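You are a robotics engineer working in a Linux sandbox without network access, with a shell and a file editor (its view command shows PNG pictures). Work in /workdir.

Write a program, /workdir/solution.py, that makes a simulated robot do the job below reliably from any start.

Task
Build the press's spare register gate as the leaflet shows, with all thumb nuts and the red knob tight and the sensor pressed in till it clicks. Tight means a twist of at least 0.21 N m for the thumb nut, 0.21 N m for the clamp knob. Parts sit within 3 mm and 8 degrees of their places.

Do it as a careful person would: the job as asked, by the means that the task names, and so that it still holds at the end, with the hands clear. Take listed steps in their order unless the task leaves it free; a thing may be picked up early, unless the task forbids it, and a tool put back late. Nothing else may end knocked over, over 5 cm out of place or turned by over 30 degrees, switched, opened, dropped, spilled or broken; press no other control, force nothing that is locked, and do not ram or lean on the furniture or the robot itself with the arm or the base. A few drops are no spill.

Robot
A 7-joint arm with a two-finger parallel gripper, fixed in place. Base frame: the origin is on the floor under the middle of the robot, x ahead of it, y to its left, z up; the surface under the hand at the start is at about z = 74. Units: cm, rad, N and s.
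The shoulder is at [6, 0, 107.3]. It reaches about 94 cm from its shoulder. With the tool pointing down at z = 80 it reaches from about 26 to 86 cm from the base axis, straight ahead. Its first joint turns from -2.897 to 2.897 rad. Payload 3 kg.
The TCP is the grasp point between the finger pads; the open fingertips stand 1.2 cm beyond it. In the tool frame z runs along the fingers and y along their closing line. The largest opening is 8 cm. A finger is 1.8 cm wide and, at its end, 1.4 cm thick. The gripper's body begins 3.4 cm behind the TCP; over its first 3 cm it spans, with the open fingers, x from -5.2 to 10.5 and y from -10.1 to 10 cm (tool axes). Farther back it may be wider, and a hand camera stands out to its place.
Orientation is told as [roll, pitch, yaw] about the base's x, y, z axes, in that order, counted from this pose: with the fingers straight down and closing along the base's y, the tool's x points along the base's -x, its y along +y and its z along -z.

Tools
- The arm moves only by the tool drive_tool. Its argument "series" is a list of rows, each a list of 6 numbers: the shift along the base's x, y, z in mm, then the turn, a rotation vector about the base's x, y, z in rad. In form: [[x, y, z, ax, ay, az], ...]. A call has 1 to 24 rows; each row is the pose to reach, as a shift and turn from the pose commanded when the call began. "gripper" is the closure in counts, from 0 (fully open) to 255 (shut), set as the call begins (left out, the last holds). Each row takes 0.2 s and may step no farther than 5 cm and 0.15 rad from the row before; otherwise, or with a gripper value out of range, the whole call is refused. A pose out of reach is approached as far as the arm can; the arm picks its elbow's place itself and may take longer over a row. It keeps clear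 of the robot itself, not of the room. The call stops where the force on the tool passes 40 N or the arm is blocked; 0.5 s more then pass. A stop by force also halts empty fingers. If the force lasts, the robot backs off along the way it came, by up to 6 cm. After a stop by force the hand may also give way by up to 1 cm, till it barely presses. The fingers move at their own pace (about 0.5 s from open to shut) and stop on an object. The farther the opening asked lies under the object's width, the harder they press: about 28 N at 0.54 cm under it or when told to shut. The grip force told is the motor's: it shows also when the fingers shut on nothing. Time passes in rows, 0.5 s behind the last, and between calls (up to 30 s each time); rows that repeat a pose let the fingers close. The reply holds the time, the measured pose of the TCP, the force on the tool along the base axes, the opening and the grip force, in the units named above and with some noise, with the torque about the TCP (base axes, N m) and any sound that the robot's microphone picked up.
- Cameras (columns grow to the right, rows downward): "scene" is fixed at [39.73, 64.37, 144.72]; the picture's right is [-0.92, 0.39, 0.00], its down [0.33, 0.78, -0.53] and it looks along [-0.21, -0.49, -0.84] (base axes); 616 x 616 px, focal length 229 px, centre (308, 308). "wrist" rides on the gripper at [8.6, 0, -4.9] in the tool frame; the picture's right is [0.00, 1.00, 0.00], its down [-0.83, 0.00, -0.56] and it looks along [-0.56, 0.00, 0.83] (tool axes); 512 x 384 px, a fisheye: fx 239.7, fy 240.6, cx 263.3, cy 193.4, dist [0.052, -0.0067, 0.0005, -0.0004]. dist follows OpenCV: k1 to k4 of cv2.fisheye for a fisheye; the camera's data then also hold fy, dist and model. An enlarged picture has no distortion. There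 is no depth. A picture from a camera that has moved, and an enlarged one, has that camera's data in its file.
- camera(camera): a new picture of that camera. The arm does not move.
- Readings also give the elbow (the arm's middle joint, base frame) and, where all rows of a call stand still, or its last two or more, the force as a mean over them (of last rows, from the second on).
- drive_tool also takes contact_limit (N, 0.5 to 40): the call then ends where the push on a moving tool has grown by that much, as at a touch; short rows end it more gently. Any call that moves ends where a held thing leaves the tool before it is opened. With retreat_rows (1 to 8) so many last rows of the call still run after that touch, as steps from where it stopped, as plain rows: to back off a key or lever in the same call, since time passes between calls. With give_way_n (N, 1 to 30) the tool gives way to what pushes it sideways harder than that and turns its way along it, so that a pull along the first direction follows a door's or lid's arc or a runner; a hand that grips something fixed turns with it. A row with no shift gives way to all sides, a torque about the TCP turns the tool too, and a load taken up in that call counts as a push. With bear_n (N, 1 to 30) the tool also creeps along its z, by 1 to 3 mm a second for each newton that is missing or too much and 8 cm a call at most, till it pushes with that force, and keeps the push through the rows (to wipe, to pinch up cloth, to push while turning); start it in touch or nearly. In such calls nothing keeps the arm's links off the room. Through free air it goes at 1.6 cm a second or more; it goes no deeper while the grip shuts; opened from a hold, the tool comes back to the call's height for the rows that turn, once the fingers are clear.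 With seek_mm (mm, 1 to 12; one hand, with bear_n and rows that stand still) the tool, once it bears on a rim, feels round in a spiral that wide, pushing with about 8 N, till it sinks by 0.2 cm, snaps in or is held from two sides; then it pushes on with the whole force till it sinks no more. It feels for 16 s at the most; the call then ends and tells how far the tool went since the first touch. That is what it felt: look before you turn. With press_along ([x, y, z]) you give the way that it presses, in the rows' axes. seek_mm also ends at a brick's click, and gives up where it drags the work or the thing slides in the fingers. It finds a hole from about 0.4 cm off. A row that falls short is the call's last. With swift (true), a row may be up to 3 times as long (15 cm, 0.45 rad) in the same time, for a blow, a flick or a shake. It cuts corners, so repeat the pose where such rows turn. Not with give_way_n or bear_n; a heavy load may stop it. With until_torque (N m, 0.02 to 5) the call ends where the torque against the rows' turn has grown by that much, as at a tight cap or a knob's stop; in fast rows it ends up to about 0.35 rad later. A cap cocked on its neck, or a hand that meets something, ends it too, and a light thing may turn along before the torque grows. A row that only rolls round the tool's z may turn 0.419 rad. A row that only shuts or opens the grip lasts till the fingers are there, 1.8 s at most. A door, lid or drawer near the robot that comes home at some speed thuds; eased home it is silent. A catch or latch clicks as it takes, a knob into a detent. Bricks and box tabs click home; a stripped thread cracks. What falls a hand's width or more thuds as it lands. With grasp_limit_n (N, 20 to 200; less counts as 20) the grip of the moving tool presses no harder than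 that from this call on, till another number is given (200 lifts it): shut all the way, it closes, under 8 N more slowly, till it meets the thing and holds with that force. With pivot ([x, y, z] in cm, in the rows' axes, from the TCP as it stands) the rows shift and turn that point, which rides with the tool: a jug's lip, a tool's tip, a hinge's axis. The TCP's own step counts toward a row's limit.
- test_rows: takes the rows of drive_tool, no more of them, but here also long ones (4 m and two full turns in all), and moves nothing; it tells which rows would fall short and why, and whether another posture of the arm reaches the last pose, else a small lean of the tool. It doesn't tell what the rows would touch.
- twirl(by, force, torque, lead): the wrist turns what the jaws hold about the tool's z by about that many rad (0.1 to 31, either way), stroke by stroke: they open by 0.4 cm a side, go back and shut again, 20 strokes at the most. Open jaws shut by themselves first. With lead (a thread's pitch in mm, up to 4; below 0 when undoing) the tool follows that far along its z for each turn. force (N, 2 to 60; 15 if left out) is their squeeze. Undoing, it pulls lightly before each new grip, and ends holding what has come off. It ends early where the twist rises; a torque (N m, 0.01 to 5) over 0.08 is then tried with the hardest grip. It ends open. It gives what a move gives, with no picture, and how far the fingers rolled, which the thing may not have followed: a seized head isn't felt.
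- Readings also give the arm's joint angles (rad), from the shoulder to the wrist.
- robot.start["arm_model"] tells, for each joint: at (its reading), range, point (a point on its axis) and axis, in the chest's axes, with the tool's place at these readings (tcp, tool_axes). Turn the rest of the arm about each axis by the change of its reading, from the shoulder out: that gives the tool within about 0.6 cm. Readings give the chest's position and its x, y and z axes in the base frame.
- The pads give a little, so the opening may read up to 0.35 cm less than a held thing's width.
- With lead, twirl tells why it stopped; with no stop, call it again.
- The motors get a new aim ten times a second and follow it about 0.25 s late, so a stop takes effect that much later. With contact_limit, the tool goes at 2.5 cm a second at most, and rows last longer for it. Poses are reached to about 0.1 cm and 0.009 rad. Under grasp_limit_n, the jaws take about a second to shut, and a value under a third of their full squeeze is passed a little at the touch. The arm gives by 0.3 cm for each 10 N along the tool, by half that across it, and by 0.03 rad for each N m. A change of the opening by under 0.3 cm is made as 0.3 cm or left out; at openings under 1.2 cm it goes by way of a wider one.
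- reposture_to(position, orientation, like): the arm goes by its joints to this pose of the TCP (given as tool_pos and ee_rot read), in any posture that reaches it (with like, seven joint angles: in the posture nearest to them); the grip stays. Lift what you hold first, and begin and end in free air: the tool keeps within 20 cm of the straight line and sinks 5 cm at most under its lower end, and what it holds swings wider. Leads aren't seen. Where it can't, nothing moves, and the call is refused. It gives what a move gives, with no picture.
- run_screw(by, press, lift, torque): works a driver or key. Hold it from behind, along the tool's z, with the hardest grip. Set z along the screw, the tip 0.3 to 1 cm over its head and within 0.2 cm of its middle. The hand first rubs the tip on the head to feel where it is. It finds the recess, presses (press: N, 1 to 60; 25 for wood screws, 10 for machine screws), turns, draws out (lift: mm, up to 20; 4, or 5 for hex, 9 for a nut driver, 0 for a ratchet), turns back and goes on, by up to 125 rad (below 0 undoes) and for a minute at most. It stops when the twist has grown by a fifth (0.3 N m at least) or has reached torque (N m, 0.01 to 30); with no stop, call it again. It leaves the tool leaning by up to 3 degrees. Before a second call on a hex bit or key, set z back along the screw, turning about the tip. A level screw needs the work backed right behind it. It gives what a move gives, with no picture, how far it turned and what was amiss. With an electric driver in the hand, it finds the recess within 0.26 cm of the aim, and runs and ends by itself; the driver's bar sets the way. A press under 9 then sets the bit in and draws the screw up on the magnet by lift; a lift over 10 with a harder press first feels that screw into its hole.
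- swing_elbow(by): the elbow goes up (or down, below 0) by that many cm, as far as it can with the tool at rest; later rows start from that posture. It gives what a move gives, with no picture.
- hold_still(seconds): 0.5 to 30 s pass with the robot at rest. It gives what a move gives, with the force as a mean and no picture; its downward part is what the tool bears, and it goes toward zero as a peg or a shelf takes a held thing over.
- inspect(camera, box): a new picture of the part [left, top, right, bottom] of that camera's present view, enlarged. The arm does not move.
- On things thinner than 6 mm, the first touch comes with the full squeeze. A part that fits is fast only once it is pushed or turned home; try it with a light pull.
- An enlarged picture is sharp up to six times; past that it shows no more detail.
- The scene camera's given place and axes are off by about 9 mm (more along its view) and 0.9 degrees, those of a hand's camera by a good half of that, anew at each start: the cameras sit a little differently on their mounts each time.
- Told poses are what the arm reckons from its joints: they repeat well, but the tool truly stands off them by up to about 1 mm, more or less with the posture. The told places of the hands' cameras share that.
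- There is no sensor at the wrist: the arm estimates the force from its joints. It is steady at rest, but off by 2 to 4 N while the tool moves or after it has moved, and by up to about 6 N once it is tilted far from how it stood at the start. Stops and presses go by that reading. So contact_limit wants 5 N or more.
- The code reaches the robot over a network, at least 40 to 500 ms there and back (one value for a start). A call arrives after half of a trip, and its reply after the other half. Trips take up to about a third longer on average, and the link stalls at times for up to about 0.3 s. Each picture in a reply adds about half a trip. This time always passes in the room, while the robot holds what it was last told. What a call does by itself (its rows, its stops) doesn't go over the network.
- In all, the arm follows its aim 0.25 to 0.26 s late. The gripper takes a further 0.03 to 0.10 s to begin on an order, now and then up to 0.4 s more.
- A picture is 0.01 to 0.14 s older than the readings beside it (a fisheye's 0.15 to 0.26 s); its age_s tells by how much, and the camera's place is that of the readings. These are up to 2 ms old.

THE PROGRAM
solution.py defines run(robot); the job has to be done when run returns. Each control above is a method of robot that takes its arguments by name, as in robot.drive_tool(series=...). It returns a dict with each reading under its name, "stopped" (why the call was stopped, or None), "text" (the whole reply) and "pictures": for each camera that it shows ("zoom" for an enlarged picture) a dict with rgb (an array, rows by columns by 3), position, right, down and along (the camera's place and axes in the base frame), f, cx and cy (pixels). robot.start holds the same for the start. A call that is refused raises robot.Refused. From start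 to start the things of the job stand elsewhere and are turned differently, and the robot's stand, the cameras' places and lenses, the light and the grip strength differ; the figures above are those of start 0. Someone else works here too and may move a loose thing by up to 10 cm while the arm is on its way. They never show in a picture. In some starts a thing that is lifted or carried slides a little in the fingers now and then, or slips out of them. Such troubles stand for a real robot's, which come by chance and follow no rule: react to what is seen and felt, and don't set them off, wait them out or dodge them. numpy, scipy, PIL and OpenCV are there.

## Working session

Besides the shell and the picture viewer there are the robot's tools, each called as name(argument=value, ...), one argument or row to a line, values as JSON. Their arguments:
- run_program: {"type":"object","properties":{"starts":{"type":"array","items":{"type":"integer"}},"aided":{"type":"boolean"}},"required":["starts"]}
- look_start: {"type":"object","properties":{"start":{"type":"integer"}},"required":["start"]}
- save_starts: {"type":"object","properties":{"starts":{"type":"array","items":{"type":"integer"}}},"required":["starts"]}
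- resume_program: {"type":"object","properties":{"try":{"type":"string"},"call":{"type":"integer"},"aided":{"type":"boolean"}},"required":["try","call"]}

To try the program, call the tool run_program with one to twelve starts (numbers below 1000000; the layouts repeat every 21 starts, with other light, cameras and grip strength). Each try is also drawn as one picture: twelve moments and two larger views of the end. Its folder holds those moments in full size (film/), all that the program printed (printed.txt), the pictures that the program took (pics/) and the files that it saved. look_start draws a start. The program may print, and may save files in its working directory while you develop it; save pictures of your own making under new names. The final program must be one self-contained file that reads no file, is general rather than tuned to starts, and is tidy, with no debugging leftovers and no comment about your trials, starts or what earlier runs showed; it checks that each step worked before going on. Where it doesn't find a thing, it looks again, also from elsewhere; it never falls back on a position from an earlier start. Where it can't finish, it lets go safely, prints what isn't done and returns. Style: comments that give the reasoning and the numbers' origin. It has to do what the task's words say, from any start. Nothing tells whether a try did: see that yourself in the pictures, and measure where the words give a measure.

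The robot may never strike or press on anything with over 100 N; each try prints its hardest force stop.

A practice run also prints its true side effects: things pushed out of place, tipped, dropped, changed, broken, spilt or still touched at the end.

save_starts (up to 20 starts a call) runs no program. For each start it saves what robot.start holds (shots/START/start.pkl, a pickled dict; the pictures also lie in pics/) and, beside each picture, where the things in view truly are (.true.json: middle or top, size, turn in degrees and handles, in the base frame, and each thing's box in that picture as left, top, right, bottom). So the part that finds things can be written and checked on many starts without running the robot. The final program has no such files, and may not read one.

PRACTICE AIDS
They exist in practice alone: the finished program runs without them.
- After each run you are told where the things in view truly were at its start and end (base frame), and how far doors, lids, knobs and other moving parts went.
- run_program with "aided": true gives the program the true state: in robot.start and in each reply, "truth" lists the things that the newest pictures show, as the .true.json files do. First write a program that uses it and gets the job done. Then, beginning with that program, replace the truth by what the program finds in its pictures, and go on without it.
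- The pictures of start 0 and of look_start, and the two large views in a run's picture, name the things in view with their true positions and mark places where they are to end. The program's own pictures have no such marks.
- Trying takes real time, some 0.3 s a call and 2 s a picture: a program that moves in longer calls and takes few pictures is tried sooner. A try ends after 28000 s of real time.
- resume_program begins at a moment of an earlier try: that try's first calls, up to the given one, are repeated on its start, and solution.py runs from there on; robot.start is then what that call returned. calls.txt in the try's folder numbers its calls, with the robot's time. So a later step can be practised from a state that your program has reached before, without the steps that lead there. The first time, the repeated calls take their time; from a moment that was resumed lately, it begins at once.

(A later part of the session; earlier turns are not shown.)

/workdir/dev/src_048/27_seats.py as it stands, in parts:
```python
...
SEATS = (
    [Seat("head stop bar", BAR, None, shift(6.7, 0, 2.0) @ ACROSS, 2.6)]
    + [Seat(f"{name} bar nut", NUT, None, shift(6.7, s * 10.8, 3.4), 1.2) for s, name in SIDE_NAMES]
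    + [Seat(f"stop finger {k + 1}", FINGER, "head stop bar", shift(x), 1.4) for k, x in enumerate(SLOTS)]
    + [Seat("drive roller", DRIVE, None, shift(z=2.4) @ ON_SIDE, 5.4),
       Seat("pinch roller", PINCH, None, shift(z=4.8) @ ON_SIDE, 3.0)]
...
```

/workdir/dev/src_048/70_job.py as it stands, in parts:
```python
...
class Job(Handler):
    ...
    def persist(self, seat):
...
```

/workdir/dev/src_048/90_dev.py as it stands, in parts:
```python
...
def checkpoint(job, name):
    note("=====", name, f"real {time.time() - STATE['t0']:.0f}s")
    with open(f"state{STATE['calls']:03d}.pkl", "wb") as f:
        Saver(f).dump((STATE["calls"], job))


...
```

run_program(
  starts=[20,43,45,46,48,50,52,53],
  aided=false,
)

```text
start 20: the program ran to its end; ended at 1505 s after 780 calls; force stops 0; side effects: none; picture: runs/048_start20/film.png
truly, at the start (base frame, cm): drive roller middle [15.7, 72.0, 76.6], turned 46.0 degrees; pinch roller middle [11.4, 76.2, 76.6], turned 46.0 degrees; bridge bar middle [23.3, 68.9, 74.6], turned 45.0 degrees; head stop bar middle [24.0, 59.5, 74.7], turned 47.0 degrees; stop finger middle [69.4, 44.5, 76.6], turned -45.0 degrees; stop finger middle [73.4, 40.6, 76.6], turned -45.0 degrees; stop finger middle [77.3, 36.6, 76.6], turned -45.0 degrees; bearing block middle [52.5, 35.1, 74.8], turned -168.0 degrees; bearing block middle [53.0, 20.8, 76.2], turned -27.0 degrees; pinch spring middle [64.0, 46.2, 75.0], turned -46.0 degrees; side guide middle [61.3, 34.4, 74.7], turned -153.0 degrees; jogger pad middle [49.2, 27.5, 75.1], turned -120.0 degrees; clamp knob middle [62.8, 23.9, 74.8], turned 97.0 degrees; sheet sensor middle [77.2, 46.1, 75.1], turned 171.0 degrees; thumb nut middle [43.5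, 25.1, 74.8], turned -76.0 degrees; thumb nut middle [64.5, 16.8, 74.8], turned 52.0 degrees
truly, at the end (base frame, cm): drive roller middle [44.2, 51.2, 76.4], turned -45.0 degrees; pinch roller middle [44.2, 51.3, 78.8], turned 135.0 degrees; bridge bar middle [42.8, 49.8, 85.5], turned -45.0 degrees; head stop bar middle [48.9, 56.1, 76.7], turned -45.0 degrees; stop finger middle [44.7, 60.3, 78.0], turned -45.0 degrees; stop finger middle [53.2, 51.8, 78.0], turned -45.0 degrees; stop finger middle [50.4, 54.6, 78.0], turned -45.0 degrees; stop finger middle [47.5, 57.5, 78.0], turned 135.0 degrees; bearing block middle [51.9, 43.6, 81.6], turned -45.0 degrees; pinch spring middle [52.0, 43.6, 83.8], turned 70.0 degrees; bearing block middle [36.5, 59.0, 81.6], turned -45.0 degrees; pinch spring middle [36.6, 59.0, 83.8], turned -32.0 degrees; side guide middle [46.5, 37.5, 78.3], turned 134.0 degrees; jogger pad middle [30.4, 53.6, 78.7], turned 135.0 degrees; clamp knob middle [45.0, 35.9, 79.8], turned 104.0 degrees; sheet sensor middle [41.5, 48.5, 85.9], turned -63.0 degrees
The gate is built.

start 43: the program ran to its end; ended at 1560 s after 813 calls; force stops 1, the hardest at 40 N; side effects: none; picture: runs/048_start43/film.png
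truly, at the start (base frame, cm): drive roller middle [-1.5, 72.9, 76.6], turned 41.0 degrees; pinch roller middle [-5.4, 77.4, 76.6], turned 41.0 degrees; bridge bar middle [8.1, 69.2, 74.6], turned 41.0 degrees; head stop bar middle [11.2, 60.3, 74.7], turned 45.0 degrees; stop finger middle [49.8, 38.6, 76.6], turned -47.0 degrees; stop finger middle [53.6, 34.6, 76.6], turned -47.0 degrees; stop finger middle [57.5, 30.5, 76.6], turned -47.0 degrees; stop finger middle [61.4, 26.4, 76.6], turned -47.0 degrees; bearing block middle [7.9, 37.5, 76.2], turned -42.0 degrees; pinch spring middle [49.1, 48.6, 75.0], turned 12.0 degrees; bearing block middle [43.8, 16.9, 76.2], turned -55.0 degrees; pinch spring middle [50.3, 22.5, 75.0], turned 70.0 degrees; side guide middle [30.3, 18.3, 74.7], turned 112.0 degrees; jogger pad middle [51.1, 14.2, 75.1], turned -27.0 degrees; clamp knob middle [46.2, 44.0, 74.8], turned -138.0 degrees; sheet sensor middle [36.8, 28.4, 75.1], turned -52.0 degrees
truly, at the end (base frame, cm): drive roller middle [26.6, 47.8, 76.4], turned 135.0 degrees; pinch roller middle [26.5, 47.7, 78.8], turned 135.0 degrees; bridge bar middle [25.2, 46.3, 85.5], turned -45.0 degrees; head stop bar middle [31.2, 52.6, 76.7], turned 135.0 degrees; stop finger middle [35.5, 48.3, 78.0], turned -45.0 degrees; stop finger middle [32.7, 51.1, 78.0], turned -45.0 degrees; stop finger middle [27.0, 56.8, 78.0], turned -45.0 degrees; stop finger middle [29.9, 54.0, 78.0], turned -45.0 degrees; bearing block middle [34.2, 40.0, 81.6], turned -45.0 degrees; pinch spring middle [34.2, 40.1, 83.8], turned 72.0 degrees; bearing block middle [18.8, 55.4, 81.6], turned -45.0 degrees; pinch spring middle [18.8, 55.5, 83.8], turned 12.0 degrees; side guide middle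 [28.8, 33.9, 78.3], turned -46.0 degrees; jogger pad middle [12.7, 50.0, 78.7], turned -45.0 degrees; clamp knob middle [27.3, 32.4, 79.8], turned 96.0 degrees; sheet sensor middle [23.9, 45.0, 85.9], turned -94.0 degrees
stop finger 3: the stop finger slipped out of the hand
The gate is built.

start 45: the program ran to its end; ended at 1757 s after 852 calls; force stops 4, the hardest at 40 N; side effects: none; picture: runs/048_start45/film.png
truly, at the start (base frame, cm): drive roller middle [16.0, 70.4, 76.6], turned 37.0 degrees; pinch roller middle [12.4, 75.2, 76.6], turned 37.0 degrees; bridge bar middle [10.3, 43.1, 74.6], turned -42.0 degrees; head stop bar middle [22.5, 64.7, 74.7], turned 41.0 degrees; stop finger middle [55.1, 39.4, 76.6], turned -44.0 degrees; stop finger middle [59.1, 35.5, 76.6], turned -44.0 degrees; stop finger middle [63.2, 31.6, 76.6], turned -44.0 degrees; stop finger middle [67.2, 27.8, 76.6], turned -44.0 degrees; bearing block middle [49.0, 20.1, 76.2], turned 152.0 degrees; pinch spring middle [44.7, 24.5, 75.0], turned 85.0 degrees; bearing block middle [68.2, 46.4, 76.2], turned -38.0 degrees; pinch spring middle [43.3, 28.2, 75.0], turned 117.0 degrees; side guide middle [39.1, 19.9, 74.7], turned 112.0 degrees; jogger pad middle [31.3, 24.2, 75.1], turned -12.0 degrees; clamp knob middle [59.2, 44.7, 74.8], turned -148.0 degrees; sheet sensor middle [56.6, 0.9, 75.1], turned -169.0 degrees
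truly, at the end (base frame, cm): drive roller middle [33.5, 47.8, 76.4], turned -45.0 degrees; pinch roller middle [33.7, 47.7, 78.8], turned -45.0 degrees; bridge bar middle [32.2, 46.3, 85.5], turned -45.0 degrees; head stop bar middle [38.4, 52.5, 76.7], turned -45.0 degrees; stop finger middle [42.6, 48.3, 78.0], turned -44.0 degrees; stop finger middle [39.8, 51.1, 78.0], turned -45.0 degrees; stop finger middle [37.0, 54.0, 78.0], turned -44.0 degrees; stop finger middle [34.1, 56.8, 78.0], turned -45.0 degrees; bearing block middle [25.9, 55.4, 81.6], turned -135.0 degrees; pinch spring middle [41.3, 40.0, 83.8], turned 130.0 degrees; bearing block middle [41.3, 40.0, 81.6], turned 135.0 degrees; pinch spring middle [25.8, 55.3, 83.8], turned 147.0 degrees; side guide middle [35.9, 33.9, 78.3], turned -45.0 degrees; jogger pad middle [19.8, 50.1, 78.7], turned -45.0 degrees; clamp knob middle [34.4, 32.4, 79.8], turned -165.0 degrees; sheet sensor middle [30.9, 45.0, 85.9], turned -81.0 degrees
pinch roller: the pinch roller slipped out of the hand
jogger pad: a move ended early (out of reach)
The gate is built.

start 46: the program ran to its end; ended at 1647 s after 868 calls; force stops 0; side effects: none; picture: runs/048_start46/film.png
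truly, at the start (base frame, cm): drive roller middle [12.3, 79.5, 76.6], turned 46.0 degrees; pinch roller middle [8.0, 83.6, 76.6], turned 46.0 degrees; bridge bar middle [16.0, 70.8, 74.6], turned 41.0 degrees; head stop bar middle [21.7, 63.9, 74.7], turned -126.0 degrees; stop finger middle [63.0, 48.2, 76.6], turned -45.0 degrees; stop finger middle [67.0, 44.2, 76.6], turned -45.0 degrees; stop finger middle [71.0, 40.3, 76.6], turned -45.0 degrees; stop finger middle [75.0, 36.3, 76.6], turned -45.0 degrees; bearing block middle [56.1, 23.6, 76.2], turned 34.0 degrees; pinch spring middle [52.6, 35.0, 75.0], turned -120.0 degrees; bearing block middle [55.6, 38.4, 76.2], turned -175.0 degrees; pinch spring middle [79.3, 40.1, 75.0], turned 98.0 degrees; side guide middle [46.0, 27.4, 74.7], turned -22.0 degrees; jogger pad middle [28.3, 40.7, 75.1], turned -47.0 degrees; clamp knob middle [34.7, 36.1, 74.8], turned 161.0 degrees; sheet sensor middle [49.0, 18.4, 75.1], turned -112.0 degrees
truly, at the end (base frame, cm): drive roller middle [40.6, 54.8, 76.4], turned 135.0 degrees; pinch roller middle [40.7, 54.8, 78.8], turned -45.0 degrees; bridge bar middle [39.3, 53.3, 85.5], turned -45.0 degrees; head stop bar middle [45.4, 59.6, 76.7], turned -45.0 degrees; stop finger middle [46.8, 58.2, 78.0], turned -45.0 degrees; stop finger middle [49.7, 55.3, 78.0], turned -45.0 degrees; stop finger middle [43.9, 61.0, 78.0], turned -45.0 degrees; stop finger middle [41.2, 63.8, 78.0], turned -44.0 degrees; bearing block middle [48.3, 47.0, 81.6], turned 135.0 degrees; pinch spring middle [32.8, 62.4, 83.8], turned -154.0 degrees; bearing block middle [32.9, 62.4, 81.6], turned -135.0 degrees; pinch spring middle [48.3, 47.0, 83.8], turned 39.0 degrees; side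 guide middle [43.0, 40.9, 78.3], turned -44.0 degrees; jogger pad middle [26.9, 57.1, 78.7], turned -45.0 degrees; clamp knob middle [41.4, 39.5, 79.8], turned 157.0 degrees; sheet sensor middle [38.0, 52.1, 85.9], turned -59.0 degrees
stop finger 4: the stop finger does not go in
right block: a move ended early (stopped in row 4: the held thing left the tool)
left spring: the pinch spring is not where it was
The gate is built.

start 48: the program ran to its end; ended at 1847 s after 841 calls; force stops 1, the hardest at 40 N; side effects: none; picture: runs/048_start48/film.png
truly, at the start (base frame, cm): drive roller middle [83.4, 4.2, 76.6], turned -38.0 degrees; pinch roller middle [87.0, 9.0, 76.6], turned -38.0 degrees; bridge bar middle [76.6, -2.3, 74.6], turned -45.0 degrees; head stop bar middle [69.1, -4.8, 74.7], turned -47.0 degrees; stop finger middle [46.6, -44.5, 76.6], turned -126.0 degrees; stop finger middle [43.3, -49.0, 76.6], turned -126.0 degrees; stop finger middle [40.0, -53.5, 76.6], turned -126.0 degrees; stop finger middle [36.7, -58.1, 76.6], turned -126.0 degrees; bearing block middle [23.3, -37.2, 76.2], turned -171.0 degrees; pinch spring middle [42.2, -11.4, 75.0], turned -172.0 degrees; bearing block middle [58.8, -40.3, 76.2], turned 39.0 degrees; pinch spring middle [29.5, -43.6, 75.0], turned -154.0 degrees; side guide middle [37.7, -23.8, 74.7], turned -47.0 degrees; jogger pad middle [15.7, -40.9, 75.1], turned 128.0 degrees; clamp knob middle [36.1, -35.7, 74.8], turned 117.0 degrees; sheet sensor middle [49.7, -61.4, 75.1], turned -53.0 degrees
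truly, at the end (base frame, cm): drive roller middle [58.4, -22.9, 76.4], turned -135.0 degrees; pinch roller middle [58.4, -23.0, 78.8], turned -135.0 degrees; bridge bar middle [56.8, -21.6, 85.5], turned -135.0 degrees; head stop bar middle [63.2, -27.7, 76.7], turned -135.0 degrees; stop finger middle [61.7, -29.1, 78.0], turned -135.0 degrees; stop finger middle [58.9, -32.0, 78.0], turned -135.0 degrees; stop finger middle [64.6, -26.4, 78.0], turned -135.0 degrees; stop finger middle [67.5, -23.5, 78.0], turned -135.0 degrees; bearing block middle [66.0, -15.3, 81.6], turned 135.0 degrees; pinch spring middle [50.7, -30.7, 83.8], turned -143.0 degrees; bearing block middle [50.7, -30.7, 81.6], turned -45.0 degrees; pinch spring middle [66.1, -15.3, 83.8], turned 161.0 degrees; side guide middle [44.5, -25.3, 78.3], turned -135.0 degrees; jogger pad middle [60.7, -9.3, 78.7], turned 45.0 degrees; clamp knob middle [43.0, -23.8, 79.8], turned 132.0 degrees; sheet sensor middle [55.5, -20.3, 85.9], turned -175.0 degrees
side guide: the side guide slipped out of the hand
The gate is built.

start 50: the program ran to its end; ended at 1866 s after 829 calls; force stops 0; side effects: none; picture: runs/048_start50/film.png
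truly, at the start (base frame, cm): drive roller middle [8.2, 66.6, 76.6], turned 49.0 degrees; pinch roller middle [3.7, 70.5, 76.6], turned 49.0 degrees; bridge bar middle [18.4, 64.4, 74.6], turned 44.0 degrees; head stop bar middle [19.8, 53.3, 74.7], turned 46.0 degrees; stop finger middle [58.7, 35.8, 76.6], turned -32.0 degrees; stop finger middle [63.5, 32.8, 76.6], turned -32.0 degrees; stop finger middle [68.2, 29.8, 76.6], turned -32.0 degrees; stop finger middle [73.0, 26.8, 76.6], turned -32.0 degrees; bearing block middle [52.5, 49.1, 76.2], turned -140.0 degrees; pinch spring middle [60.6, 10.0, 75.0], turned -93.0 degrees; bearing block middle [40.4, 22.8, 76.2], turned 22.0 degrees; pinch spring middle [36.0, 16.5, 75.0], turned 40.0 degrees; side guide middle [56.6, 21.0, 74.7], turned 42.0 degrees; jogger pad middle [56.3, 1.5, 75.1], turned 57.0 degrees; clamp knob middle [52.8, 13.6, 74.8], turned -150.0 degrees; sheet sensor middle [47.3, 25.9, 75.1], turned 0.0 degrees
truly, at the end (base frame, cm): drive roller middle [37.2, 44.2, 76.4], turned -45.0 degrees; pinch roller middle [37.1, 44.3, 78.8], turned -45.0 degrees; bridge bar middle [35.8, 42.7, 85.5], turned -45.0 degrees; head stop bar middle [41.9, 49.0, 76.7], turned -45.0 degrees; stop finger middle [43.3, 47.5, 78.0], turned -45.0 degrees; stop finger middle [40.5, 50.3, 78.0], turned -45.0 degrees; stop finger middle [37.7, 53.2, 78.0], turned -45.0 degrees; stop finger middle [46.2, 44.7, 78.0], turned -45.0 degrees; bearing block middle [29.4, 51.8, 81.6], turned -135.0 degrees; pinch spring middle [29.3, 51.9, 83.8], turned -47.0 degrees; bearing block middle [44.8, 36.5, 81.6], turned -135.0 degrees; pinch spring middle [44.8, 36.5, 83.8], turned 131.0 degrees; side guide middle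 [39.5, 30.4, 78.3], turned 135.0 degrees; jogger pad middle [23.3, 46.5, 78.7], turned 136.0 degrees; clamp knob middle [37.9, 28.8, 79.8], turned -117.0 degrees; sheet sensor middle [34.5, 41.5, 85.9], turned -85.0 degrees
head stop bar: the head stop bar slipped out of the hand
The gate is built.

start 52: the program ran to its end; ended at 1703 s after 776 calls; force stops 0; side effects: none; picture: runs/048_start52/film.png
truly, at the start (base frame, cm): drive roller middle [16.4, 73.4, 76.6], turned 45.0 degrees; pinch roller middle [12.2, 77.7, 76.6], turned 45.0 degrees; bridge bar middle [17.4, 64.0, 74.6], turned 46.0 degrees; head stop bar middle [17.9, 53.6, 74.7], turned 41.0 degrees; stop finger middle [59.4, 32.9, 76.6], turned -49.0 degrees; stop finger middle [63.1, 28.6, 76.6], turned -49.0 degrees; stop finger middle [66.8, 24.4, 76.6], turned -49.0 degrees; stop finger middle [70.4, 20.2, 76.6], turned -49.0 degrees; bearing block middle [63.8, 37.6, 76.2], turned -72.0 degrees; pinch spring middle [47.3, 19.4, 75.0], turned -123.0 degrees; bearing block middle [69.9, 32.0, 76.2], turned -58.0 degrees; pinch spring middle [57.6, 39.7, 75.0], turned 98.0 degrees; side guide middle [44.1, 15.8, 74.7], turned 45.0 degrees; jogger pad middle [53.9, 18.5, 75.1], turned -94.0 degrees; clamp knob middle [56.8, 3.6, 74.8], turned 164.0 degrees; sheet sensor middle [41.7, 9.2, 75.1], turned 174.0 degrees
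truly, at the end (base frame, cm): drive roller middle [37.1, 44.2, 76.4], turned 135.0 degrees; pinch roller middle [37.1, 44.2, 78.8], turned 135.0 degrees; bridge bar middle [35.7, 42.8, 85.5], turned -45.0 degrees; head stop bar middle [41.9, 48.9, 76.7], turned -45.0 degrees; stop finger middle [43.4, 47.5, 78.0], turned -45.0 degrees; stop finger middle [40.6, 50.3, 78.0], turned -45.0 degrees; stop finger middle [46.2, 44.7, 78.0], turned -45.0 degrees; stop finger middle [37.7, 53.1, 78.0], turned -45.0 degrees; bearing block middle [29.4, 51.8, 81.6], turned -45.0 degrees; pinch spring middle [29.4, 51.9, 83.8], turned -153.0 degrees; bearing block middle [44.8, 36.4, 81.6], turned 135.0 degrees; pinch spring middle [44.8, 36.5, 83.8], turned 173.0 degrees; side guide middle [39.5, 30.3, 78.3], turned -45.0 degrees; jogger pad middle [23.3, 46.5, 78.7], turned -45.0 degrees; clamp knob middle [37.9, 28.8, 79.8], turned -151.0 degrees; sheet sensor middle [34.5, 41.5, 85.9], turned -69.0 degrees
The gate is built.

start 53: the program ran to its end; ended at 1658 s after 845 calls; force stops 0; side effects: none; picture: runs/048_start53/film.png
truly, at the start (base frame, cm): drive roller middle [-1.6, 72.5, 76.6], turned 48.0 degrees; pinch roller middle [-6.1, 76.5, 76.6], turned 48.0 degrees; bridge bar middle [7.9, 70.5, 74.6], turned 45.0 degrees; head stop bar middle [10.4, 60.1, 74.7], turned -124.0 degrees; stop finger middle [53.9, 42.4, 76.6], turned -45.0 degrees; stop finger middle [57.8, 38.5, 76.6], turned -45.0 degrees; stop finger middle [61.8, 34.5, 76.6], turned -45.0 degrees; stop finger middle [65.8, 30.5, 76.6], turned -45.0 degrees; bearing block middle [50.4, 49.0, 76.2], turned 151.0 degrees; pinch spring middle [16.1, 38.5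, 75.0], turned -11.0 degrees; bearing block middle [42.1, 54.0, 76.2], turned -54.0 degrees; pinch spring middle [68.3, 34.9, 75.0], turned 76.0 degrees; side guide middle [33.6, 26.6, 74.7], turned 63.0 degrees; jogger pad middle [48.7, 8.0, 75.1], turned 55.0 degrees; clamp knob middle [70.9, 40.9, 74.8], turned 106.0 degrees; sheet sensor middle [41.5, 31.6, 75.1], turned -138.0 degrees
truly, at the end (base frame, cm): drive roller middle [30.1, 51.3, 76.4], turned -45.0 degrees; pinch roller middle [30.1, 51.3, 78.8], turned -45.0 degrees; bridge bar middle [28.7, 49.8, 85.5], turned -45.0 degrees; head stop bar middle [34.8, 56.1, 76.7], turned 135.0 degrees; stop finger middle [30.5, 60.3, 78.0], turned -45.0 degrees; stop finger middle [39.1, 51.8, 78.0], turned -45.0 degrees; stop finger middle [36.3, 54.7, 78.0], turned -45.0 degrees; stop finger middle [33.4, 57.5, 78.0], turned -45.0 degrees; bearing block middle [22.3, 58.9, 81.6], turned 135.0 degrees; pinch spring middle [37.8, 43.5, 83.8], turned -10.0 degrees; bearing block middle [37.8, 43.6, 81.6], turned 45.0 degrees; pinch spring middle [22.3, 58.9, 83.8], turned 137.0 degrees; side guide middle [32.4, 37.4, 78.3], turned -45.0 degrees; jogger pad middle [16.3, 53.6, 78.7], turned -45.0 degrees; clamp knob middle [30.8, 35.9, 79.8], turned 103.0 degrees; sheet sensor middle [27.4, 48.5, 85.9], turned 125.0 degrees
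left block: the bearing block slipped in the hand
bridge bar: the bridge bar slipped in the hand
sheet sensor: the sheet sensor slipped out of the hand
The gate is built.
```

```bash
cd /workdir; ls runs/048_start20; ls runs/048_start20/film; cat runs/048_start45/printed.txt; head -5 runs/048_start45/calls.txt; grep -n -i "force" runs/048_start45/calls.txt | head
```

```text
calls.txt
film
film.png
pics
printed.txt
solution.py
00_0s.png
01_43s.png
02_148s.png
03_190s.png
04_263s.png
05_370s.png
06_507s.png
07_702s.png
08_966s.png
09_1129s.png
10_1326s.png
11_1505s.png
pinch roller: the pinch roller slipped out of the hand
jogger pad: a move ended early (out of reach)
The gate is built.
1 4.1 s drive_tool
2 4.6 s inspect
3 8.6 s drive_tool
4 9.2 s inspect
5 13.3 s drive_tool
```

View /workdir/runs/048_start20/film.png

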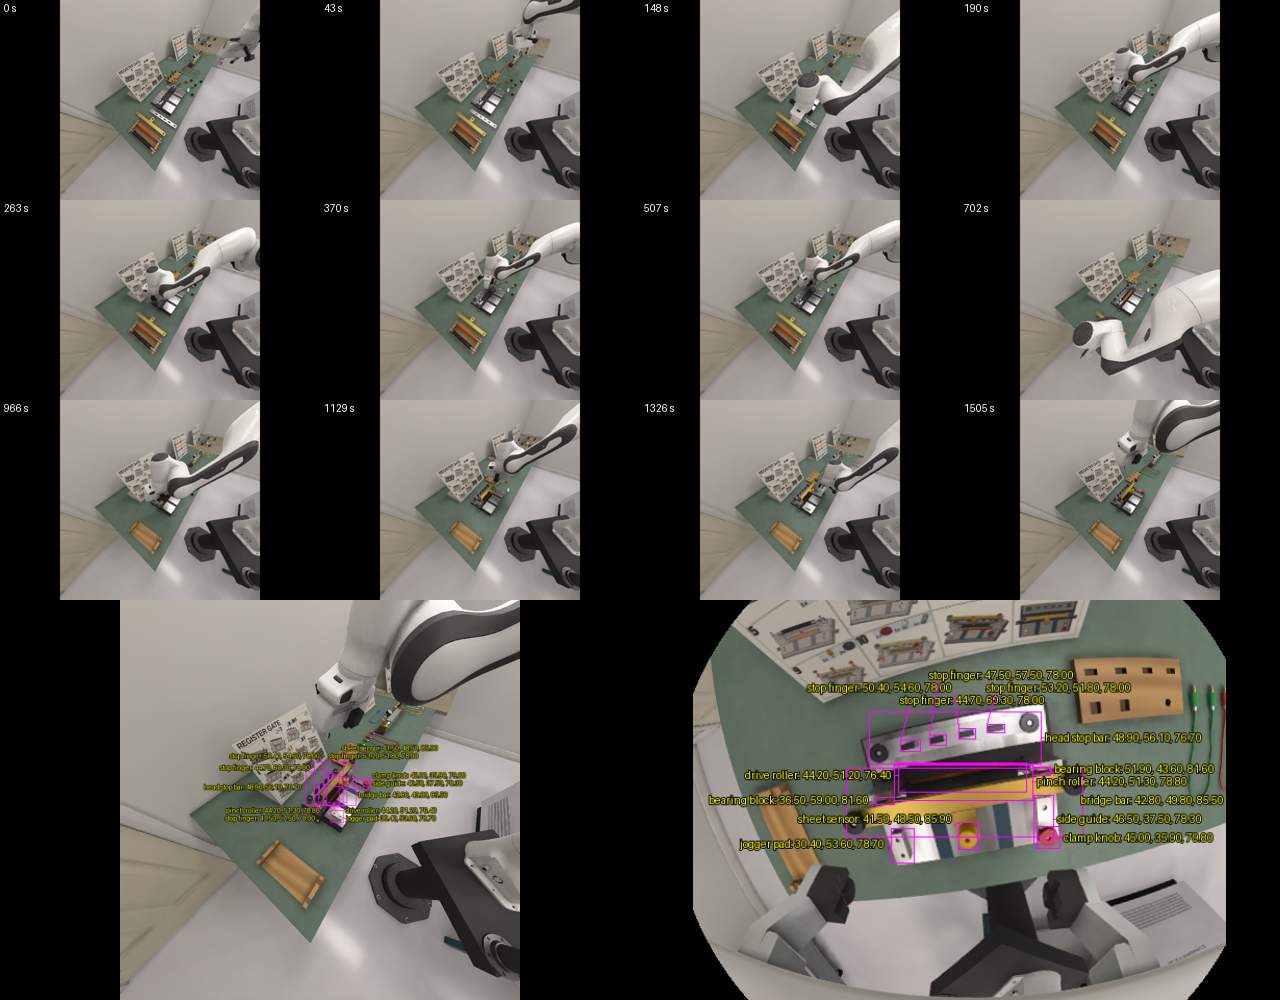

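```bash
cd /workdir; cat src/90_dev.py; grep -h -i "force\b\|passed\|40 N" runs/04[346]_*/log.txt | cut -c1-220 | head -40
```

```text
# ---- development only
import copyreg, io, os, pickle, time, glob
from PIL import Image
np.set_printoptions(suppress=True, linewidth=220, precision=3)
KINDS = {k.name: k for k in list(globals().values()) if isinstance(k, Kind)}
STATE = dict(calls=0, time=0.0, shown=0, t0=time.time())


_print = print


def note(*a):
    with open("log.txt", "a") as f:
        _print(f"[{STATE['calls']} {STATE['time']:.0f}s]", *[round(float(x), 3) if isinstance(x, (float, np.floating)) else x for x in a], file=f)


def print(*a, **k):
    _print(*a, **k); note("PRINT", *a)


def truly(thing):
    ts = [t for t in STATE.get("truth") or [] if t["name"] == thing.kind.name]
    if not ts: return ""
    t = min(ts, key=lambda t: norm(t["centre"] - thing.middle))
    return f"T{np.round(t['centre'] - thing.middle, 2)} {t.get('tilt')}"


def show(name, pics, things):
    ims = []
    for p in pics:
        im = p.rgb.copy()
        for t in things:
            P, _ = t.shape.outline(apply(inv(t.pose), p.eye), 4 / p.scale(t.middle))
            W = apply(t.pose, P)
            u = p.project(W[apply(inv(p.pose), W)[:, 2] > 1])
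            u = np.round(u[p.inside(u)]).astype(int)
            im[u[:, 1], u[:, 0]] = (255, 0, 255)
        ims.append(im)
    Image.fromarray(np.hstack(ims)).save(f"v{STATE['calls']:03d}_{name}.jpg", quality=92)


class Counting:
    def __init__(self, robot):
        self.inner, self.start, self.Refused = robot, robot.start, robot.Refused

    def __getattr__(self, name):
        def call(**k):
            r = getattr(self.inner, name)(**k)
            STATE["calls"] += 1
            if r.get("truth"): STATE["truth"] = r["truth"]["things"] if isinstance(r["truth"], dict) else r["truth"]
            for l in r.get("text", "").splitlines():
                if l.startswith("heard"): print(STATE["calls"], l)
            if r.get("stopped") and "as was asked" not in r["stopped"] and "amount asked" not in r["stopped"] and "it sank" not in r["stopped"]: note("STOP", r["stopped"])
            STATE["time"] = r.get("time", STATE["time"])
            return r
        return call


class Saver(pickle.Pickler):
    def persistent_id(self, o):
        if isinstance(o, Kind): return ("kind", o.name)
        if isinstance(o, Shape): return ("shape", next(k.name for k in KINDS.values() if k.shape is o))
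        if isinstance(o, Counting): return ("robot", "")
        if isinstance(o, type) and o.__name__ in ("Thing", "Scene", "Arm", "Job", "Plan", "Seat"): return ("class", o.__name__)


def checkpoint(job, name):
    note("=====", name, f"real {time.time() - STATE['t0']:.0f}s")
    with open(f"state{STATE['calls']:03d}.pkl", "wb") as f:
        Saver(f).dump((STATE["calls"], job))


_Job = Job


def load_job(path, robot):
    class Loader(pickle.Unpickler):
        def persistent_load(self, pid):
            return {"kind": lambda n: KINDS[n], "shape": lambda n: KINDS[n].shape, "robot": lambda n: robot,
                    "class": lambda n: globals()[n]}[pid[0]](pid[1])
    STATE["calls"], job = Loader(open(path, "rb")).load()
    job.arm.__dict__.setdefault("joints", [0]*7); job.__dict__.setdefault("done", set(job.built)); job.__dict__.setdefault("spot", None); job.arm.__dict__.setdefault("sounds", []); job.scene.__dict__.setdefault("misses", []); [t.__dict__.setdefault("escapes", 0) for t in job.scene.things]
    return job


def resumed(job):
    return job


_run = run


def run(robot):
    global resumed, Job
    robot = Counting(robot)
    if "arm_model" not in robot.start or robot.start.get("time", 0) > 0:
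        job = load_job(open("/workdir/dev/resume.txt").read().strip(), robot)
        Job = lambda r: job
        job.find_base = lambda: None
        real_survey = job.survey
        def first(pics=()):
            del job.survey, job.find_base
        job.survey = first
    try:
        _run(robot)
    except SystemExit:
        note("exit")
    except Exception:
        import traceback; print(traceback.format_exc()[-900:])
    import resource
    print(f"real {time.time() - STATE['t0']:.0f}s, cpu {time.process_time():.0f}s, {resource.getrusage(0).ru_maxrss // 1024} MB")
    Job = _Job
[57 143s] set down stopped in row 8: the force on the tool changed by as much as was asked; the commanded pose now lies on the row's line, as far along as the tool got [-0.006  0.013  0.036 -0.003  0.006 -0.001]
[475 1224s] set down stopped in row 8: the force on the tool changed by as much as was asked; the commanded pose now lies on the row's line, as far along as the tool got [0.008 0.05  0.197 0.002 0.001 0.001]
[611 1603s] set down stopped in row 7: the force on the tool changed by as much as was asked; the commanded pose now lies on the row's line, as far along as the tool got [ 0.035 -0.025  0.071  0.002 -0.005  0.002]
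[715 1900s] set down stopped in row 8: the force on the tool changed by as much as was asked; the commanded pose now lies on the row's line, as far along as the tool got [ 0.025  0.027  0.045  0.003 -0.003 -0.003]
[137 315s] STOP stopped in row 6: the force on the tool passed its limit at 40 N (the readings are from after the stop); the commanded pose is now the measured one
[475 1111s] set down stopped in row 8: the force on the tool changed by as much as was asked; the commanded pose now lies on the row's line, as far along as the tool got [-0.02   0.045  0.126 -0.002 -0.002  0.002]
[575 1410s] set down stopped in row 7: the force on the tool changed by as much as was asked; the commanded pose now lies on the row's line, as far along as the tool got [ 0.005 -0.026  0.123 -0.    -0.007  0.003]
[666 1438s] set down stopped in row 8: the force on the tool changed by as much as was asked; the commanded pose now lies on the row's line, as far along as the tool got [ 0.051  0.04   0.107  0.    -0.    -0.002]
[808 1691s] STOP stopped in row 1: the force on the tool passed its limit at 40 N (the readings are from after the stop); the commanded pose is now the measured one
[844 1752s] STOP stopped in row 1: the force on the tool passed its limit at 40 N (the readings are from after the stop); the commanded pose is now the measured one
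[38 114s] set down stopped in row 7: the force on the tool changed by as much as was asked; the commanded pose now lies on the row's line, as far along as the tool got [ 0.019  0.057 -0.009 -0.003 -0.002  0.003]
[480 1145s] set down stopped in row 7: the force on the tool changed by as much as was asked; the commanded pose now lies on the row's line, as far along as the tool got [ 0.025  0.005  0.    -0.002 -0.003 -0.002]
[565 1382s] set down stopped in row 8: the force on the tool changed by as much as was asked; the commanded pose now lies on the row's line, as far along as the tool got [ 0.018  0.005 -0.017 -0.003  0.002 -0.001]
[655 1613s] set down stopped in row 7: the force on the tool changed by as much as was asked; the commanded pose now lies on the row's line, as far along as the tool got [ 0.063 -0.066  0.057 -0.001 -0.002 -0.001]
[714 1742s] set down stopped in row 8: the force on the tool changed by as much as was asked; the commanded pose now lies on the row's line, as far along as the tool got [ 0.021 -0.042  0.153  0.002 -0.001 -0.002]
[818 1945s] STOP stopped in row 4: the force on the tool passed its limit at 40 N (the readings are from after the stop); the commanded pose is now the measured one
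[833 1973s] STOP stopped in row 1: the force on the tool passed its limit at 40 N (the readings are from after the stop); the commanded pose is now the measured one
[837 1980s] STOP stopped in row 3: the force on the tool passed its limit at 40 N (the readings are from after the stop); the commanded pose is now the measured one
[579 1238s] STOP stopped in row 4: the force on the tool passed its limit at 40 N (the readings are from after the stop); the commanded pose is now the measured one
[787 1696s] STOP stopped in row 4: the force on the tool passed its limit at 40 N (the readings are from after the stop); the commanded pose is now the measured one
[315 643s] set down stopped in row 7: the force on the tool changed by as much as was asked; the commanded pose now lies on the row's line, as far along as the tool got [ 0.048 -0.015  0.019  0.003 -0.001 -0.003]
[692 1466s] STOP stopped in row 1: the force on the tool passed its limit at 40 N (the readings are from after the stop); the commanded pose is now the measured one
[793 1654s] STOP stopped in row 4: the force on the tool passed its limit at 40 N (the readings are from after the stop); the commanded pose is now the measured one
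[586 1518s] set down stopped in row 8: the force on the tool changed by as much as was asked; the commanded pose now lies on the row's line, as far along as the tool got [ 0.085  0.009  0.101  0.005  0.    -0.001]
[628 1614s] STOP stopped in row 1: the force on the tool passed its limit at 40 N (the readings are from after the stop); the commanded pose is now the measured one
[671 1735s] set down stopped in row 7: the force on the tool changed by as much as was asked; the commanded pose now lies on the row's line, as far along as the tool got [ 0.055 -0.026  0.133  0.001  0.003  0.003]
[836 2072s] STOP stopped in row 3: the force on the tool passed its limit at 40 N (the readings are from after the stop); the commanded pose is now the measured one
[133 342s] STOP stopped in row 6: the force on the tool passed its limit at 40 N (the readings are from after the stop); the commanded pose is now the measured one
[519 1280s] set down stopped in row 7: the force on the tool changed by as much as was asked; the commanded pose now lies on the row's line, as far along as the tool got [ 0.058 -0.022  0.043  0.002  0.     0.001]
[612 1528s] STOP stopped in row 16: the force on the tool passed its limit at 40 N (the readings are from after the stop); the commanded pose is now the measured one
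[646 1622s] set down stopped in row 8: the force on the tool changed by as much as was asked; the commanded pose now lies on the row's line, as far along as the tool got [ 0.028  0.027  0.038  0.004 -0.002 -0.004]
[776 1902s] STOP stopped in row 3: the force on the tool passed its limit at 40 N (the readings are from after the stop); the commanded pose is now the measured one
[778 1906s] STOP stopped in row 4: the force on the tool passed its limit at 40 N (the readings are from after the stop); the commanded pose is now the measured one
[784 1918s] STOP stopped in row 4: the force on the tool passed its limit at 40 N (the readings are from after the stop); the commanded pose is now the measured one
[597 1480s] set down stopped in row 7: the force on the tool changed by as much as was asked; the commanded pose now lies on the row's line, as far along as the tool got [-0.014  0.008  0.054  0.002 -0.001  0.002]
[608 1386s] STOP stopped in row 7: the force on the tool passed its limit at 40 N (the readings are from after the stop); the commanded pose is now the measured one
[625 1423s] set down stopped in row 7: the force on the tool changed by as much as was asked; the commanded pose now lies on the row's line, as far along as the tool got [-0.05  -0.011  0.004  0.003 -0.003  0.003]
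[774 1719s] STOP stopped in row 5: the force on the tool passed its limit at 40 N (the readings are from after the stop); the commanded pose is now the measured one
[567 1198s] set down stopped in row 8: the force on the tool changed by as much as was asked; the commanded pose now lies on the row's line, as far along as the tool got [-0.009 -0.035  0.033 -0.    -0.002  0.002]
[810 1947s] STOP stopped in row 6: the force on the tool passed its limit at 40 N (the readings are from after the stop); the commanded pose is now the measured one
```

View /workdir/runs/048_start45/film.png

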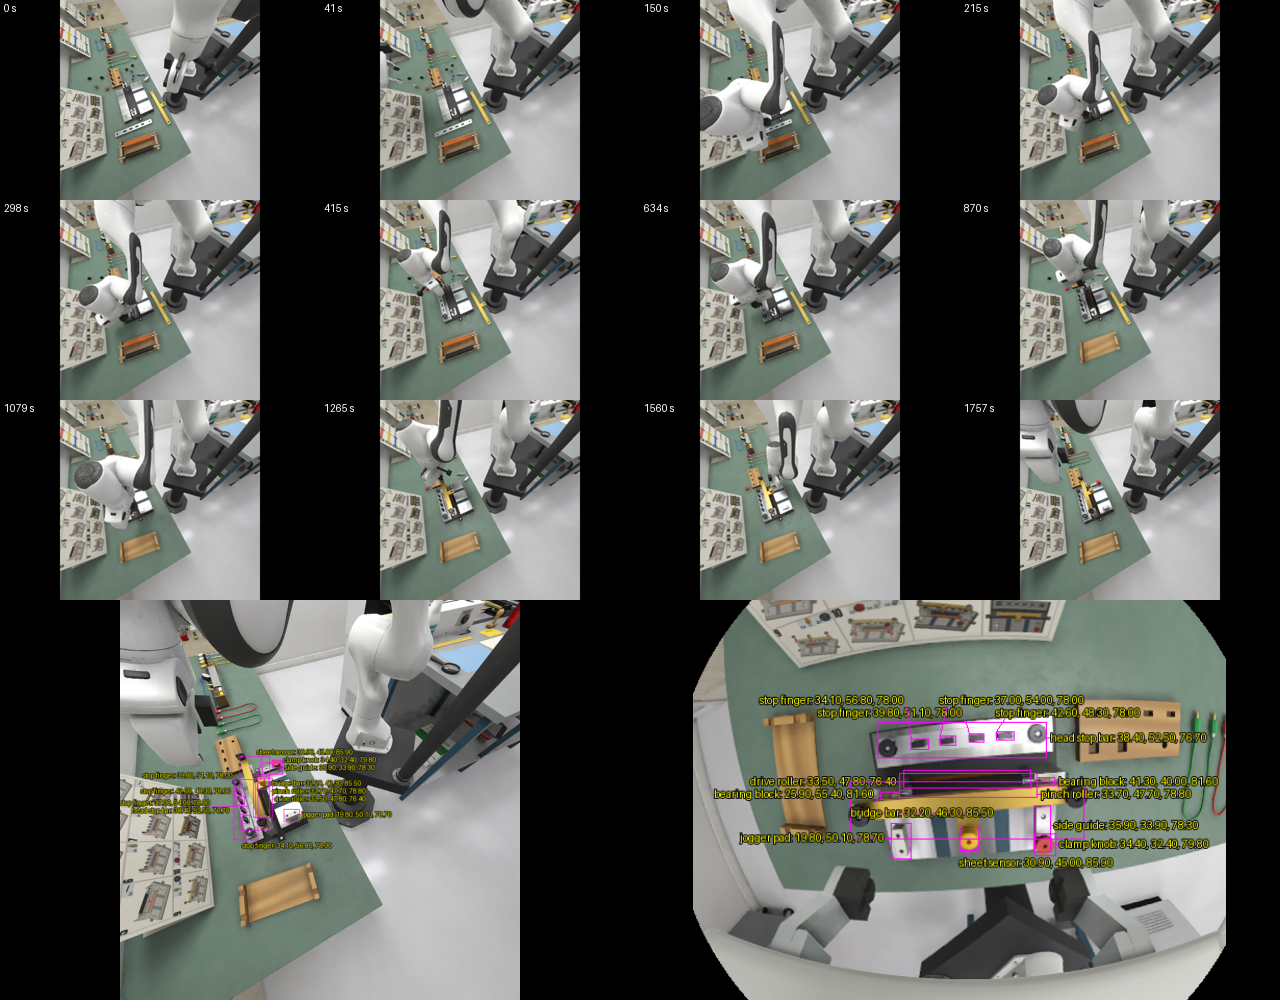

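```bash
cd /workdir; for f in runs/04[346]_*/log.txt; do awk -v f=$(dirname $f | xargs basename) '/=====/{step=$0; sub(/.*===== /,"",step); sub(/ real.*/,"",step)} /STOP.*40 N/{getline nx; print f, step, "|", substr($0,1,34), "|", substr(nx,1,150)}' $f; done
```

```text
043_start26 left bar nut | [137 315s] STOP stopped in row 6:  | [137 318s]   stroke 1.609 adings are from after the stop); th [ 2.5 -2.2  1.6] -0.23 2.72 0
043_start28 clamp knob | [808 1691s] STOP stopped in row 1: | [808 1692s]   stroke 0.002 adings are from after the stop); th [ 0.1  2.1 -0.1] -0.11 3.51 0.136
043_start28 clamp knob | [844 1752s] STOP stopped in row 1: | [844 1753s]   stroke 0.003 adings are from after the stop); th [1.5 2.4 3.4] 0.2 3.06 0.02
043_start30 clamp knob | [818 1945s] STOP stopped in row 4: | [818 1947s]   stroke 0.368 adings are from after the stop); th [-0.1 -2.5  2.1] 0.03 3.07 0.01
043_start30 clamp knob | [833 1973s] STOP stopped in row 1: | [833 1974s]   stroke 0.004 adings are from after the stop); th [-0.1 -3.   1.6] -0.1 4.15 0
043_start30 clamp knob | [837 1980s] STOP stopped in row 3: | [837 1981s]   stroke 0.117 adings are from after the stop); th [-0.4 -1.9  0.4] 0.05 3.12 0
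043_start31 right bridge nut | [579 1238s] STOP stopped in row 4: | [579 1239s]   stroke 0.315 adings are from after the stop); th [ 1.2 -0.6 -1.4] 0.09 2.67 0.079
043_start31 clamp knob | [787 1696s] STOP stopped in row 4: | [787 1697s]   stroke 0.263 adings are from after the stop); th [ 1.  -0.7 -2.3] 0.15 3.09 0.042
043_start32 clamp knob | [692 1466s] STOP stopped in row 1: | [693 1470s] plan clamp knob 0.97 [48.413 21.525 74.751] pitch 0.0 False
043_start32 clamp knob | [793 1654s] STOP stopped in row 4: | [793 1656s]   stroke 0.264 adings are from after the stop); th [-2.1 -2.2  2.8] 0.35 3.05 0
043_start34 right bridge nut | [628 1614s] STOP stopped in row 1: | [628 1616s]   stroke 0.003 adings are from after the stop); th [-0.5  0.1  0.7] -0.01 3.74 0.31
043_start34 clamp knob | [836 2072s] STOP stopped in row 3: | [836 2074s]   stroke 0.108 adings are from after the stop); th [-2.   1.3  0.5] -0.16 3.08 0
043_start36 left bar nut | [133 342s] STOP stopped in row 6:  | [133 346s]   stroke 1.213 adings are from after the stop); th [-1.7  1.6  0.7] 0.17 2.73 0.036
043_start36 sheet sensor | [612 1528s] STOP stopped in row 16 | [612 1533s] pressed 23 [ 0.     0.017  0.164 -0.001  0.001 -0.   ] [-2.9 -0.1  2.2] ['heard: snap']
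043_start36 clamp knob | [776 1902s] STOP stopped in row 3: | [776 1904s]   stroke 0.219 adings are from after the stop); th [-1.7  0.  -0.5] 0.06 3.11 0
043_start36 clamp knob | [778 1906s] STOP stopped in row 4: | [778 1908s]   stroke 0.414 adings are from after the stop); th [-1.5  0.   0.4] -0.15 3.11 0
043_start36 clamp knob | [784 1918s] STOP stopped in row 4: | [784 1920s]   stroke 0.256 adings are from after the stop); th [-2.7 -0.3  0.7] 0.13 3.09 0
044_start42 right bridge nut | [608 1386s] STOP stopped in row 7: | [608 1388s]   stroke 1.467 adings are from after the stop); th [ 1.7 -0.1 -1.8] 0.22 2.67 0
044_start42 clamp knob | [774 1719s] STOP stopped in row 5: | [774 1721s]   stroke 0.769 adings are from after the stop); th [ 1.6  0.1 -0.9] -0.28 3.07 0
044_start47 right bridge nut | [810 1947s] STOP stopped in row 6: | [810 1949s]   stroke 1.08 adings are from after the stop); th [ 1.4 -1.   0.2] -0.16 2.74 0
044_start49 left bar nut | [135 308s] STOP stopped in row 6:  | [135 311s]   stroke 1.708 adings are from after the stop); th [2.5 0.5 0.3] -0.01 2.67 0.026
044_start49 right bridge nut | [559 1040s] STOP stopped in row 6: | [559 1042s]   stroke 1.274 adings are from after the stop); th [-0.2 -2.5 -1.4] 0.21 2.7 0.006
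044_start49 clamp knob | [775 1401s] STOP stopped in row 3: | [775 1402s]   stroke 0.175 adings are from after the stop); th [ 2.1 -0.1  1.3] 0.24 3.09 0.021
044_start55 clamp knob | [780 1549s] STOP stopped in row 4: | [780 1551s]   stroke 0.511 adings are from after the stop); th [-2.5 -1.6  0.3] 0.17 3.04 0.056
044_start55 clamp knob | [784 1555s] STOP stopped in row 4: | [784 1557s]   stroke 0.476 adings are from after the stop); th [ 0.  -1.3  0.5] 0.37 3.08 0.04
044_start57 clamp knob | [836 1646s] STOP stopped in row 4: | [836 1648s]   stroke 0.308 adings are from after the stop); th [ 0.5 -0.4  0.5] 0.56 3.1 0.06
044_start57 clamp knob | [838 1650s] STOP stopped in row 4: | [838 1651s]   stroke 0.615 adings are from after the stop); th [-0.2 -0.3  1.3] 0.28 3.06 0.054
```

```bash
cd /workdir; cp solution.py dev/final_048.py; cat dev/edrop.py; ls runs/047_start1/*.pkl; grep -n "=====" runs/047_start1/log.txt; sed -n '/^\[32[0-9] /,/^\[36[0-9] /p' runs/047_start1/log.txt | cut -c1-200 | head -40; grep -c "" runs/047_start1/calls.txt; grep -h "back" runs/04*/log.txt | cut -c1-250 | head
```

```text
# ---- forced drops
ATTEMPTS = 8
class Job(Job):
    def tighten(self, seat): pass
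    def review(self): return True
    def insert(self, seat):
        if seat.name not in self.dropped:
            self.dropped.add(seat.name)
            if self.rng.uniform() < 0.45:
                self.drop_next = True
        return super().insert(seat)
    drop_next = False
    def travel(self, goal):
        if self.drop_next and self.held is not None:
            self.drop_next = False
            arm = self.arm; rows = self.way(goal)
            d = np.cumsum([0] + [norm(b[:3, 3] - a[:3, 3]) for a, b in zip(rows, rows[1:])])
            k = int(np.searchsorted(d, d[-1] * min(self.rng.uniform(), self.rng.uniform() * 1.3))) + 1
            arm.follow(rows[:k]); self.track()
            back = inv(self.scene.base.pose); at = apply(back, self.held.middle)
            arm.set_opening(self.width + 0.6); arm.set_opening(0)
            arm.robot.camera(camera="scene")
            ts = [t for t in STATE.get("truth") or [] if t["name"] == self.held.kind.name
                  and not any(o is not self.held and o.kind is self.held.kind and norm(o.middle - t["centre"]) < 1.2 for o in self.scene.things)]
            note("DROP", self.held.kind.name, "from", at.round(1), "to", [(apply(back, t["centre"]).round(1), t.get("tilt")) for t in ts])
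            raise Trouble("dropped")
        return super().travel(goal)
    def build(self):
        self.dropped = set(); self.rng = np.random.default_rng(int(abs(self.arm.home[0, 3] * 1000 + np.sum(self.arm.robot.start["pictures"]["wrist"]["rgb"]))))
        if "arm_model" in self.arm.robot.start and self.scene is None:
            self.survey(self.find_base()); self.search()
        for seat in SEATS:
            if seat.name in self.done or (seat.on and seat.on not in self.built): continue
            checkpoint(self, seat.name)
            try: self.persist(seat)
            except Trouble as t:
                print("FAIL", seat.name)
                if seat.kind in (BAR, DRIVE, PINCH, BRIDGE): return
                self.free_hand()
                left = self.scene.loose([seat.kind])
                if self.scene.missing(seat.kind): COUNTS[seat.kind] -= 1
                elif left and self.spot is not None: min(left, key=lambda t: norm(t.middle - self.spot)).seated = True
_Job = Job
_print0 = print
def print(*a, **k):
    (_print0 if str(a[0]).startswith(("FAIL", "Traceback", "real")) or "Error" in str(a[0]) else lambda *a: note("PRINT", *a))(*a)
runs/047_start1/state026.pkl
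runs/047_start1/state043.pkl
runs/047_start1/state087.pkl
runs/047_start1/state109.pkl
runs/047_start1/state1215.pkl
runs/047_start1/state1234.pkl
runs/047_start1/state126.pkl
runs/047_start1/state1280.pkl
runs/047_start1/state1300.pkl
runs/047_start1/state1369.pkl
runs/047_start1/state1388.pkl
runs/047_start1/state1436.pkl
runs/047_start1/state252.pkl
runs/047_start1/state330.pkl
20:[26 50s] ===== head stop bar real 132s
31:[43 107s] ===== left bar nut real 189s
53:[87 207s] ===== right bar nut real 307s
63:[109 254s] ===== stop finger 1 real 349s
74:[126 281s] ===== stop finger 2 real 380s
116:[252 694s] ===== stop finger 3 real 832s
149:[330 880s] ===== stop finger 4 real 1036s
351:[1215 5019s] ===== drive roller real 11429s
362:[1234 5058s] ===== pinch roller real 11467s
384:[1280 5156s] ===== left block real 11552s
397:[1300 5189s] ===== right block real 11583s
429:[1369 5334s] ===== left spring real 11695s
441:[1388 5362s] ===== right spring real 11721s
465:[1436 5452s] ===== bridge bar real 11791s
[321 865s] in hand 0.962 [-0.007 -0.056  0.101] 0.014 0.75 T[ 0.07  0.11 -0.03] 0
[324 872s] in hand 0.973 [-0.019 -0.003  0.013] -0.006 0.75 T[ 0.06 -0.12 -0.04] 1
[325 872s] carrier [-0.003  0.     0.035] [-0. -0.  0.]
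[327 877s] lowered False [-0.039 -0.03  -0.016  0.003 -0.004 -0.005] [0.3 0.4 0.9]
[330 880s] sits stop finger 3 0.931 0.731 [-0.013  0.027 -0.016] [ 0.009 -0.009  0.001] T[-0.04 -0.17  0.  ] 0
[330 880s] ===== stop finger 4 real 1036s
[335 924s] shoved 0 None [-3.253 -3.253  0.     0.     0.     0.   ] [-3.231 -3.23   0.   ] lean 0.0
[343 939s]   study 0.829 0.804 [-0.004 -0.001 -0.004  0.041  0.046 -0.   ]
[343 939s] verify stop finger [  1.087 -18.879   0.448] [  1.06  -18.76    0.428] [-0.001  1.    -0.   ] 0.804 T[-0.01 -0.02 -0.02] 90
[348 984s] shoved 8 None [1.273 1.273 0.    0.    0.    0.   ] [ 1.28   1.262 -0.   ] lean 0.0
[356 999s]   study 0.772 0.745 [-0.016  0.013  0.01   0.015  0.026 -0.003]
[356 999s] verify stop finger [  2.157 -18.776   0.43 ] [  2.562 -18.759   0.42 ] [-0.     1.     0.001] 0.745 T[ 0.04  0.01 -0.01] 90
[361 1046s] shoved 8 None [4.808 4.808 0.    0.    0.    0.   ] [4.832 4.787 0.   ] lean 0.0
1615
```

```bash
cd /workdir; cat dev/ex.sh; cat > dev/eflat.py <<'EOF'

# ---- only the next seat
def _one(self):
    seat = next(s for s in SEATS if s.name not in self.done)
    checkpoint(self, seat.name)
    self.persist(seat)
    checkpoint(self, "end")
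Job.build = _one
EOF
dev/ex.sh eflat; echo /workdir/runs/047_start1/state330.pkl > dev/resume.txt
```

```text
#!/bin/bash
cd /workdir; cat src/[0-9]*.py dev/$1.py > solution.py; python -m py_compile solution.py && rm -rf __pycache__
```

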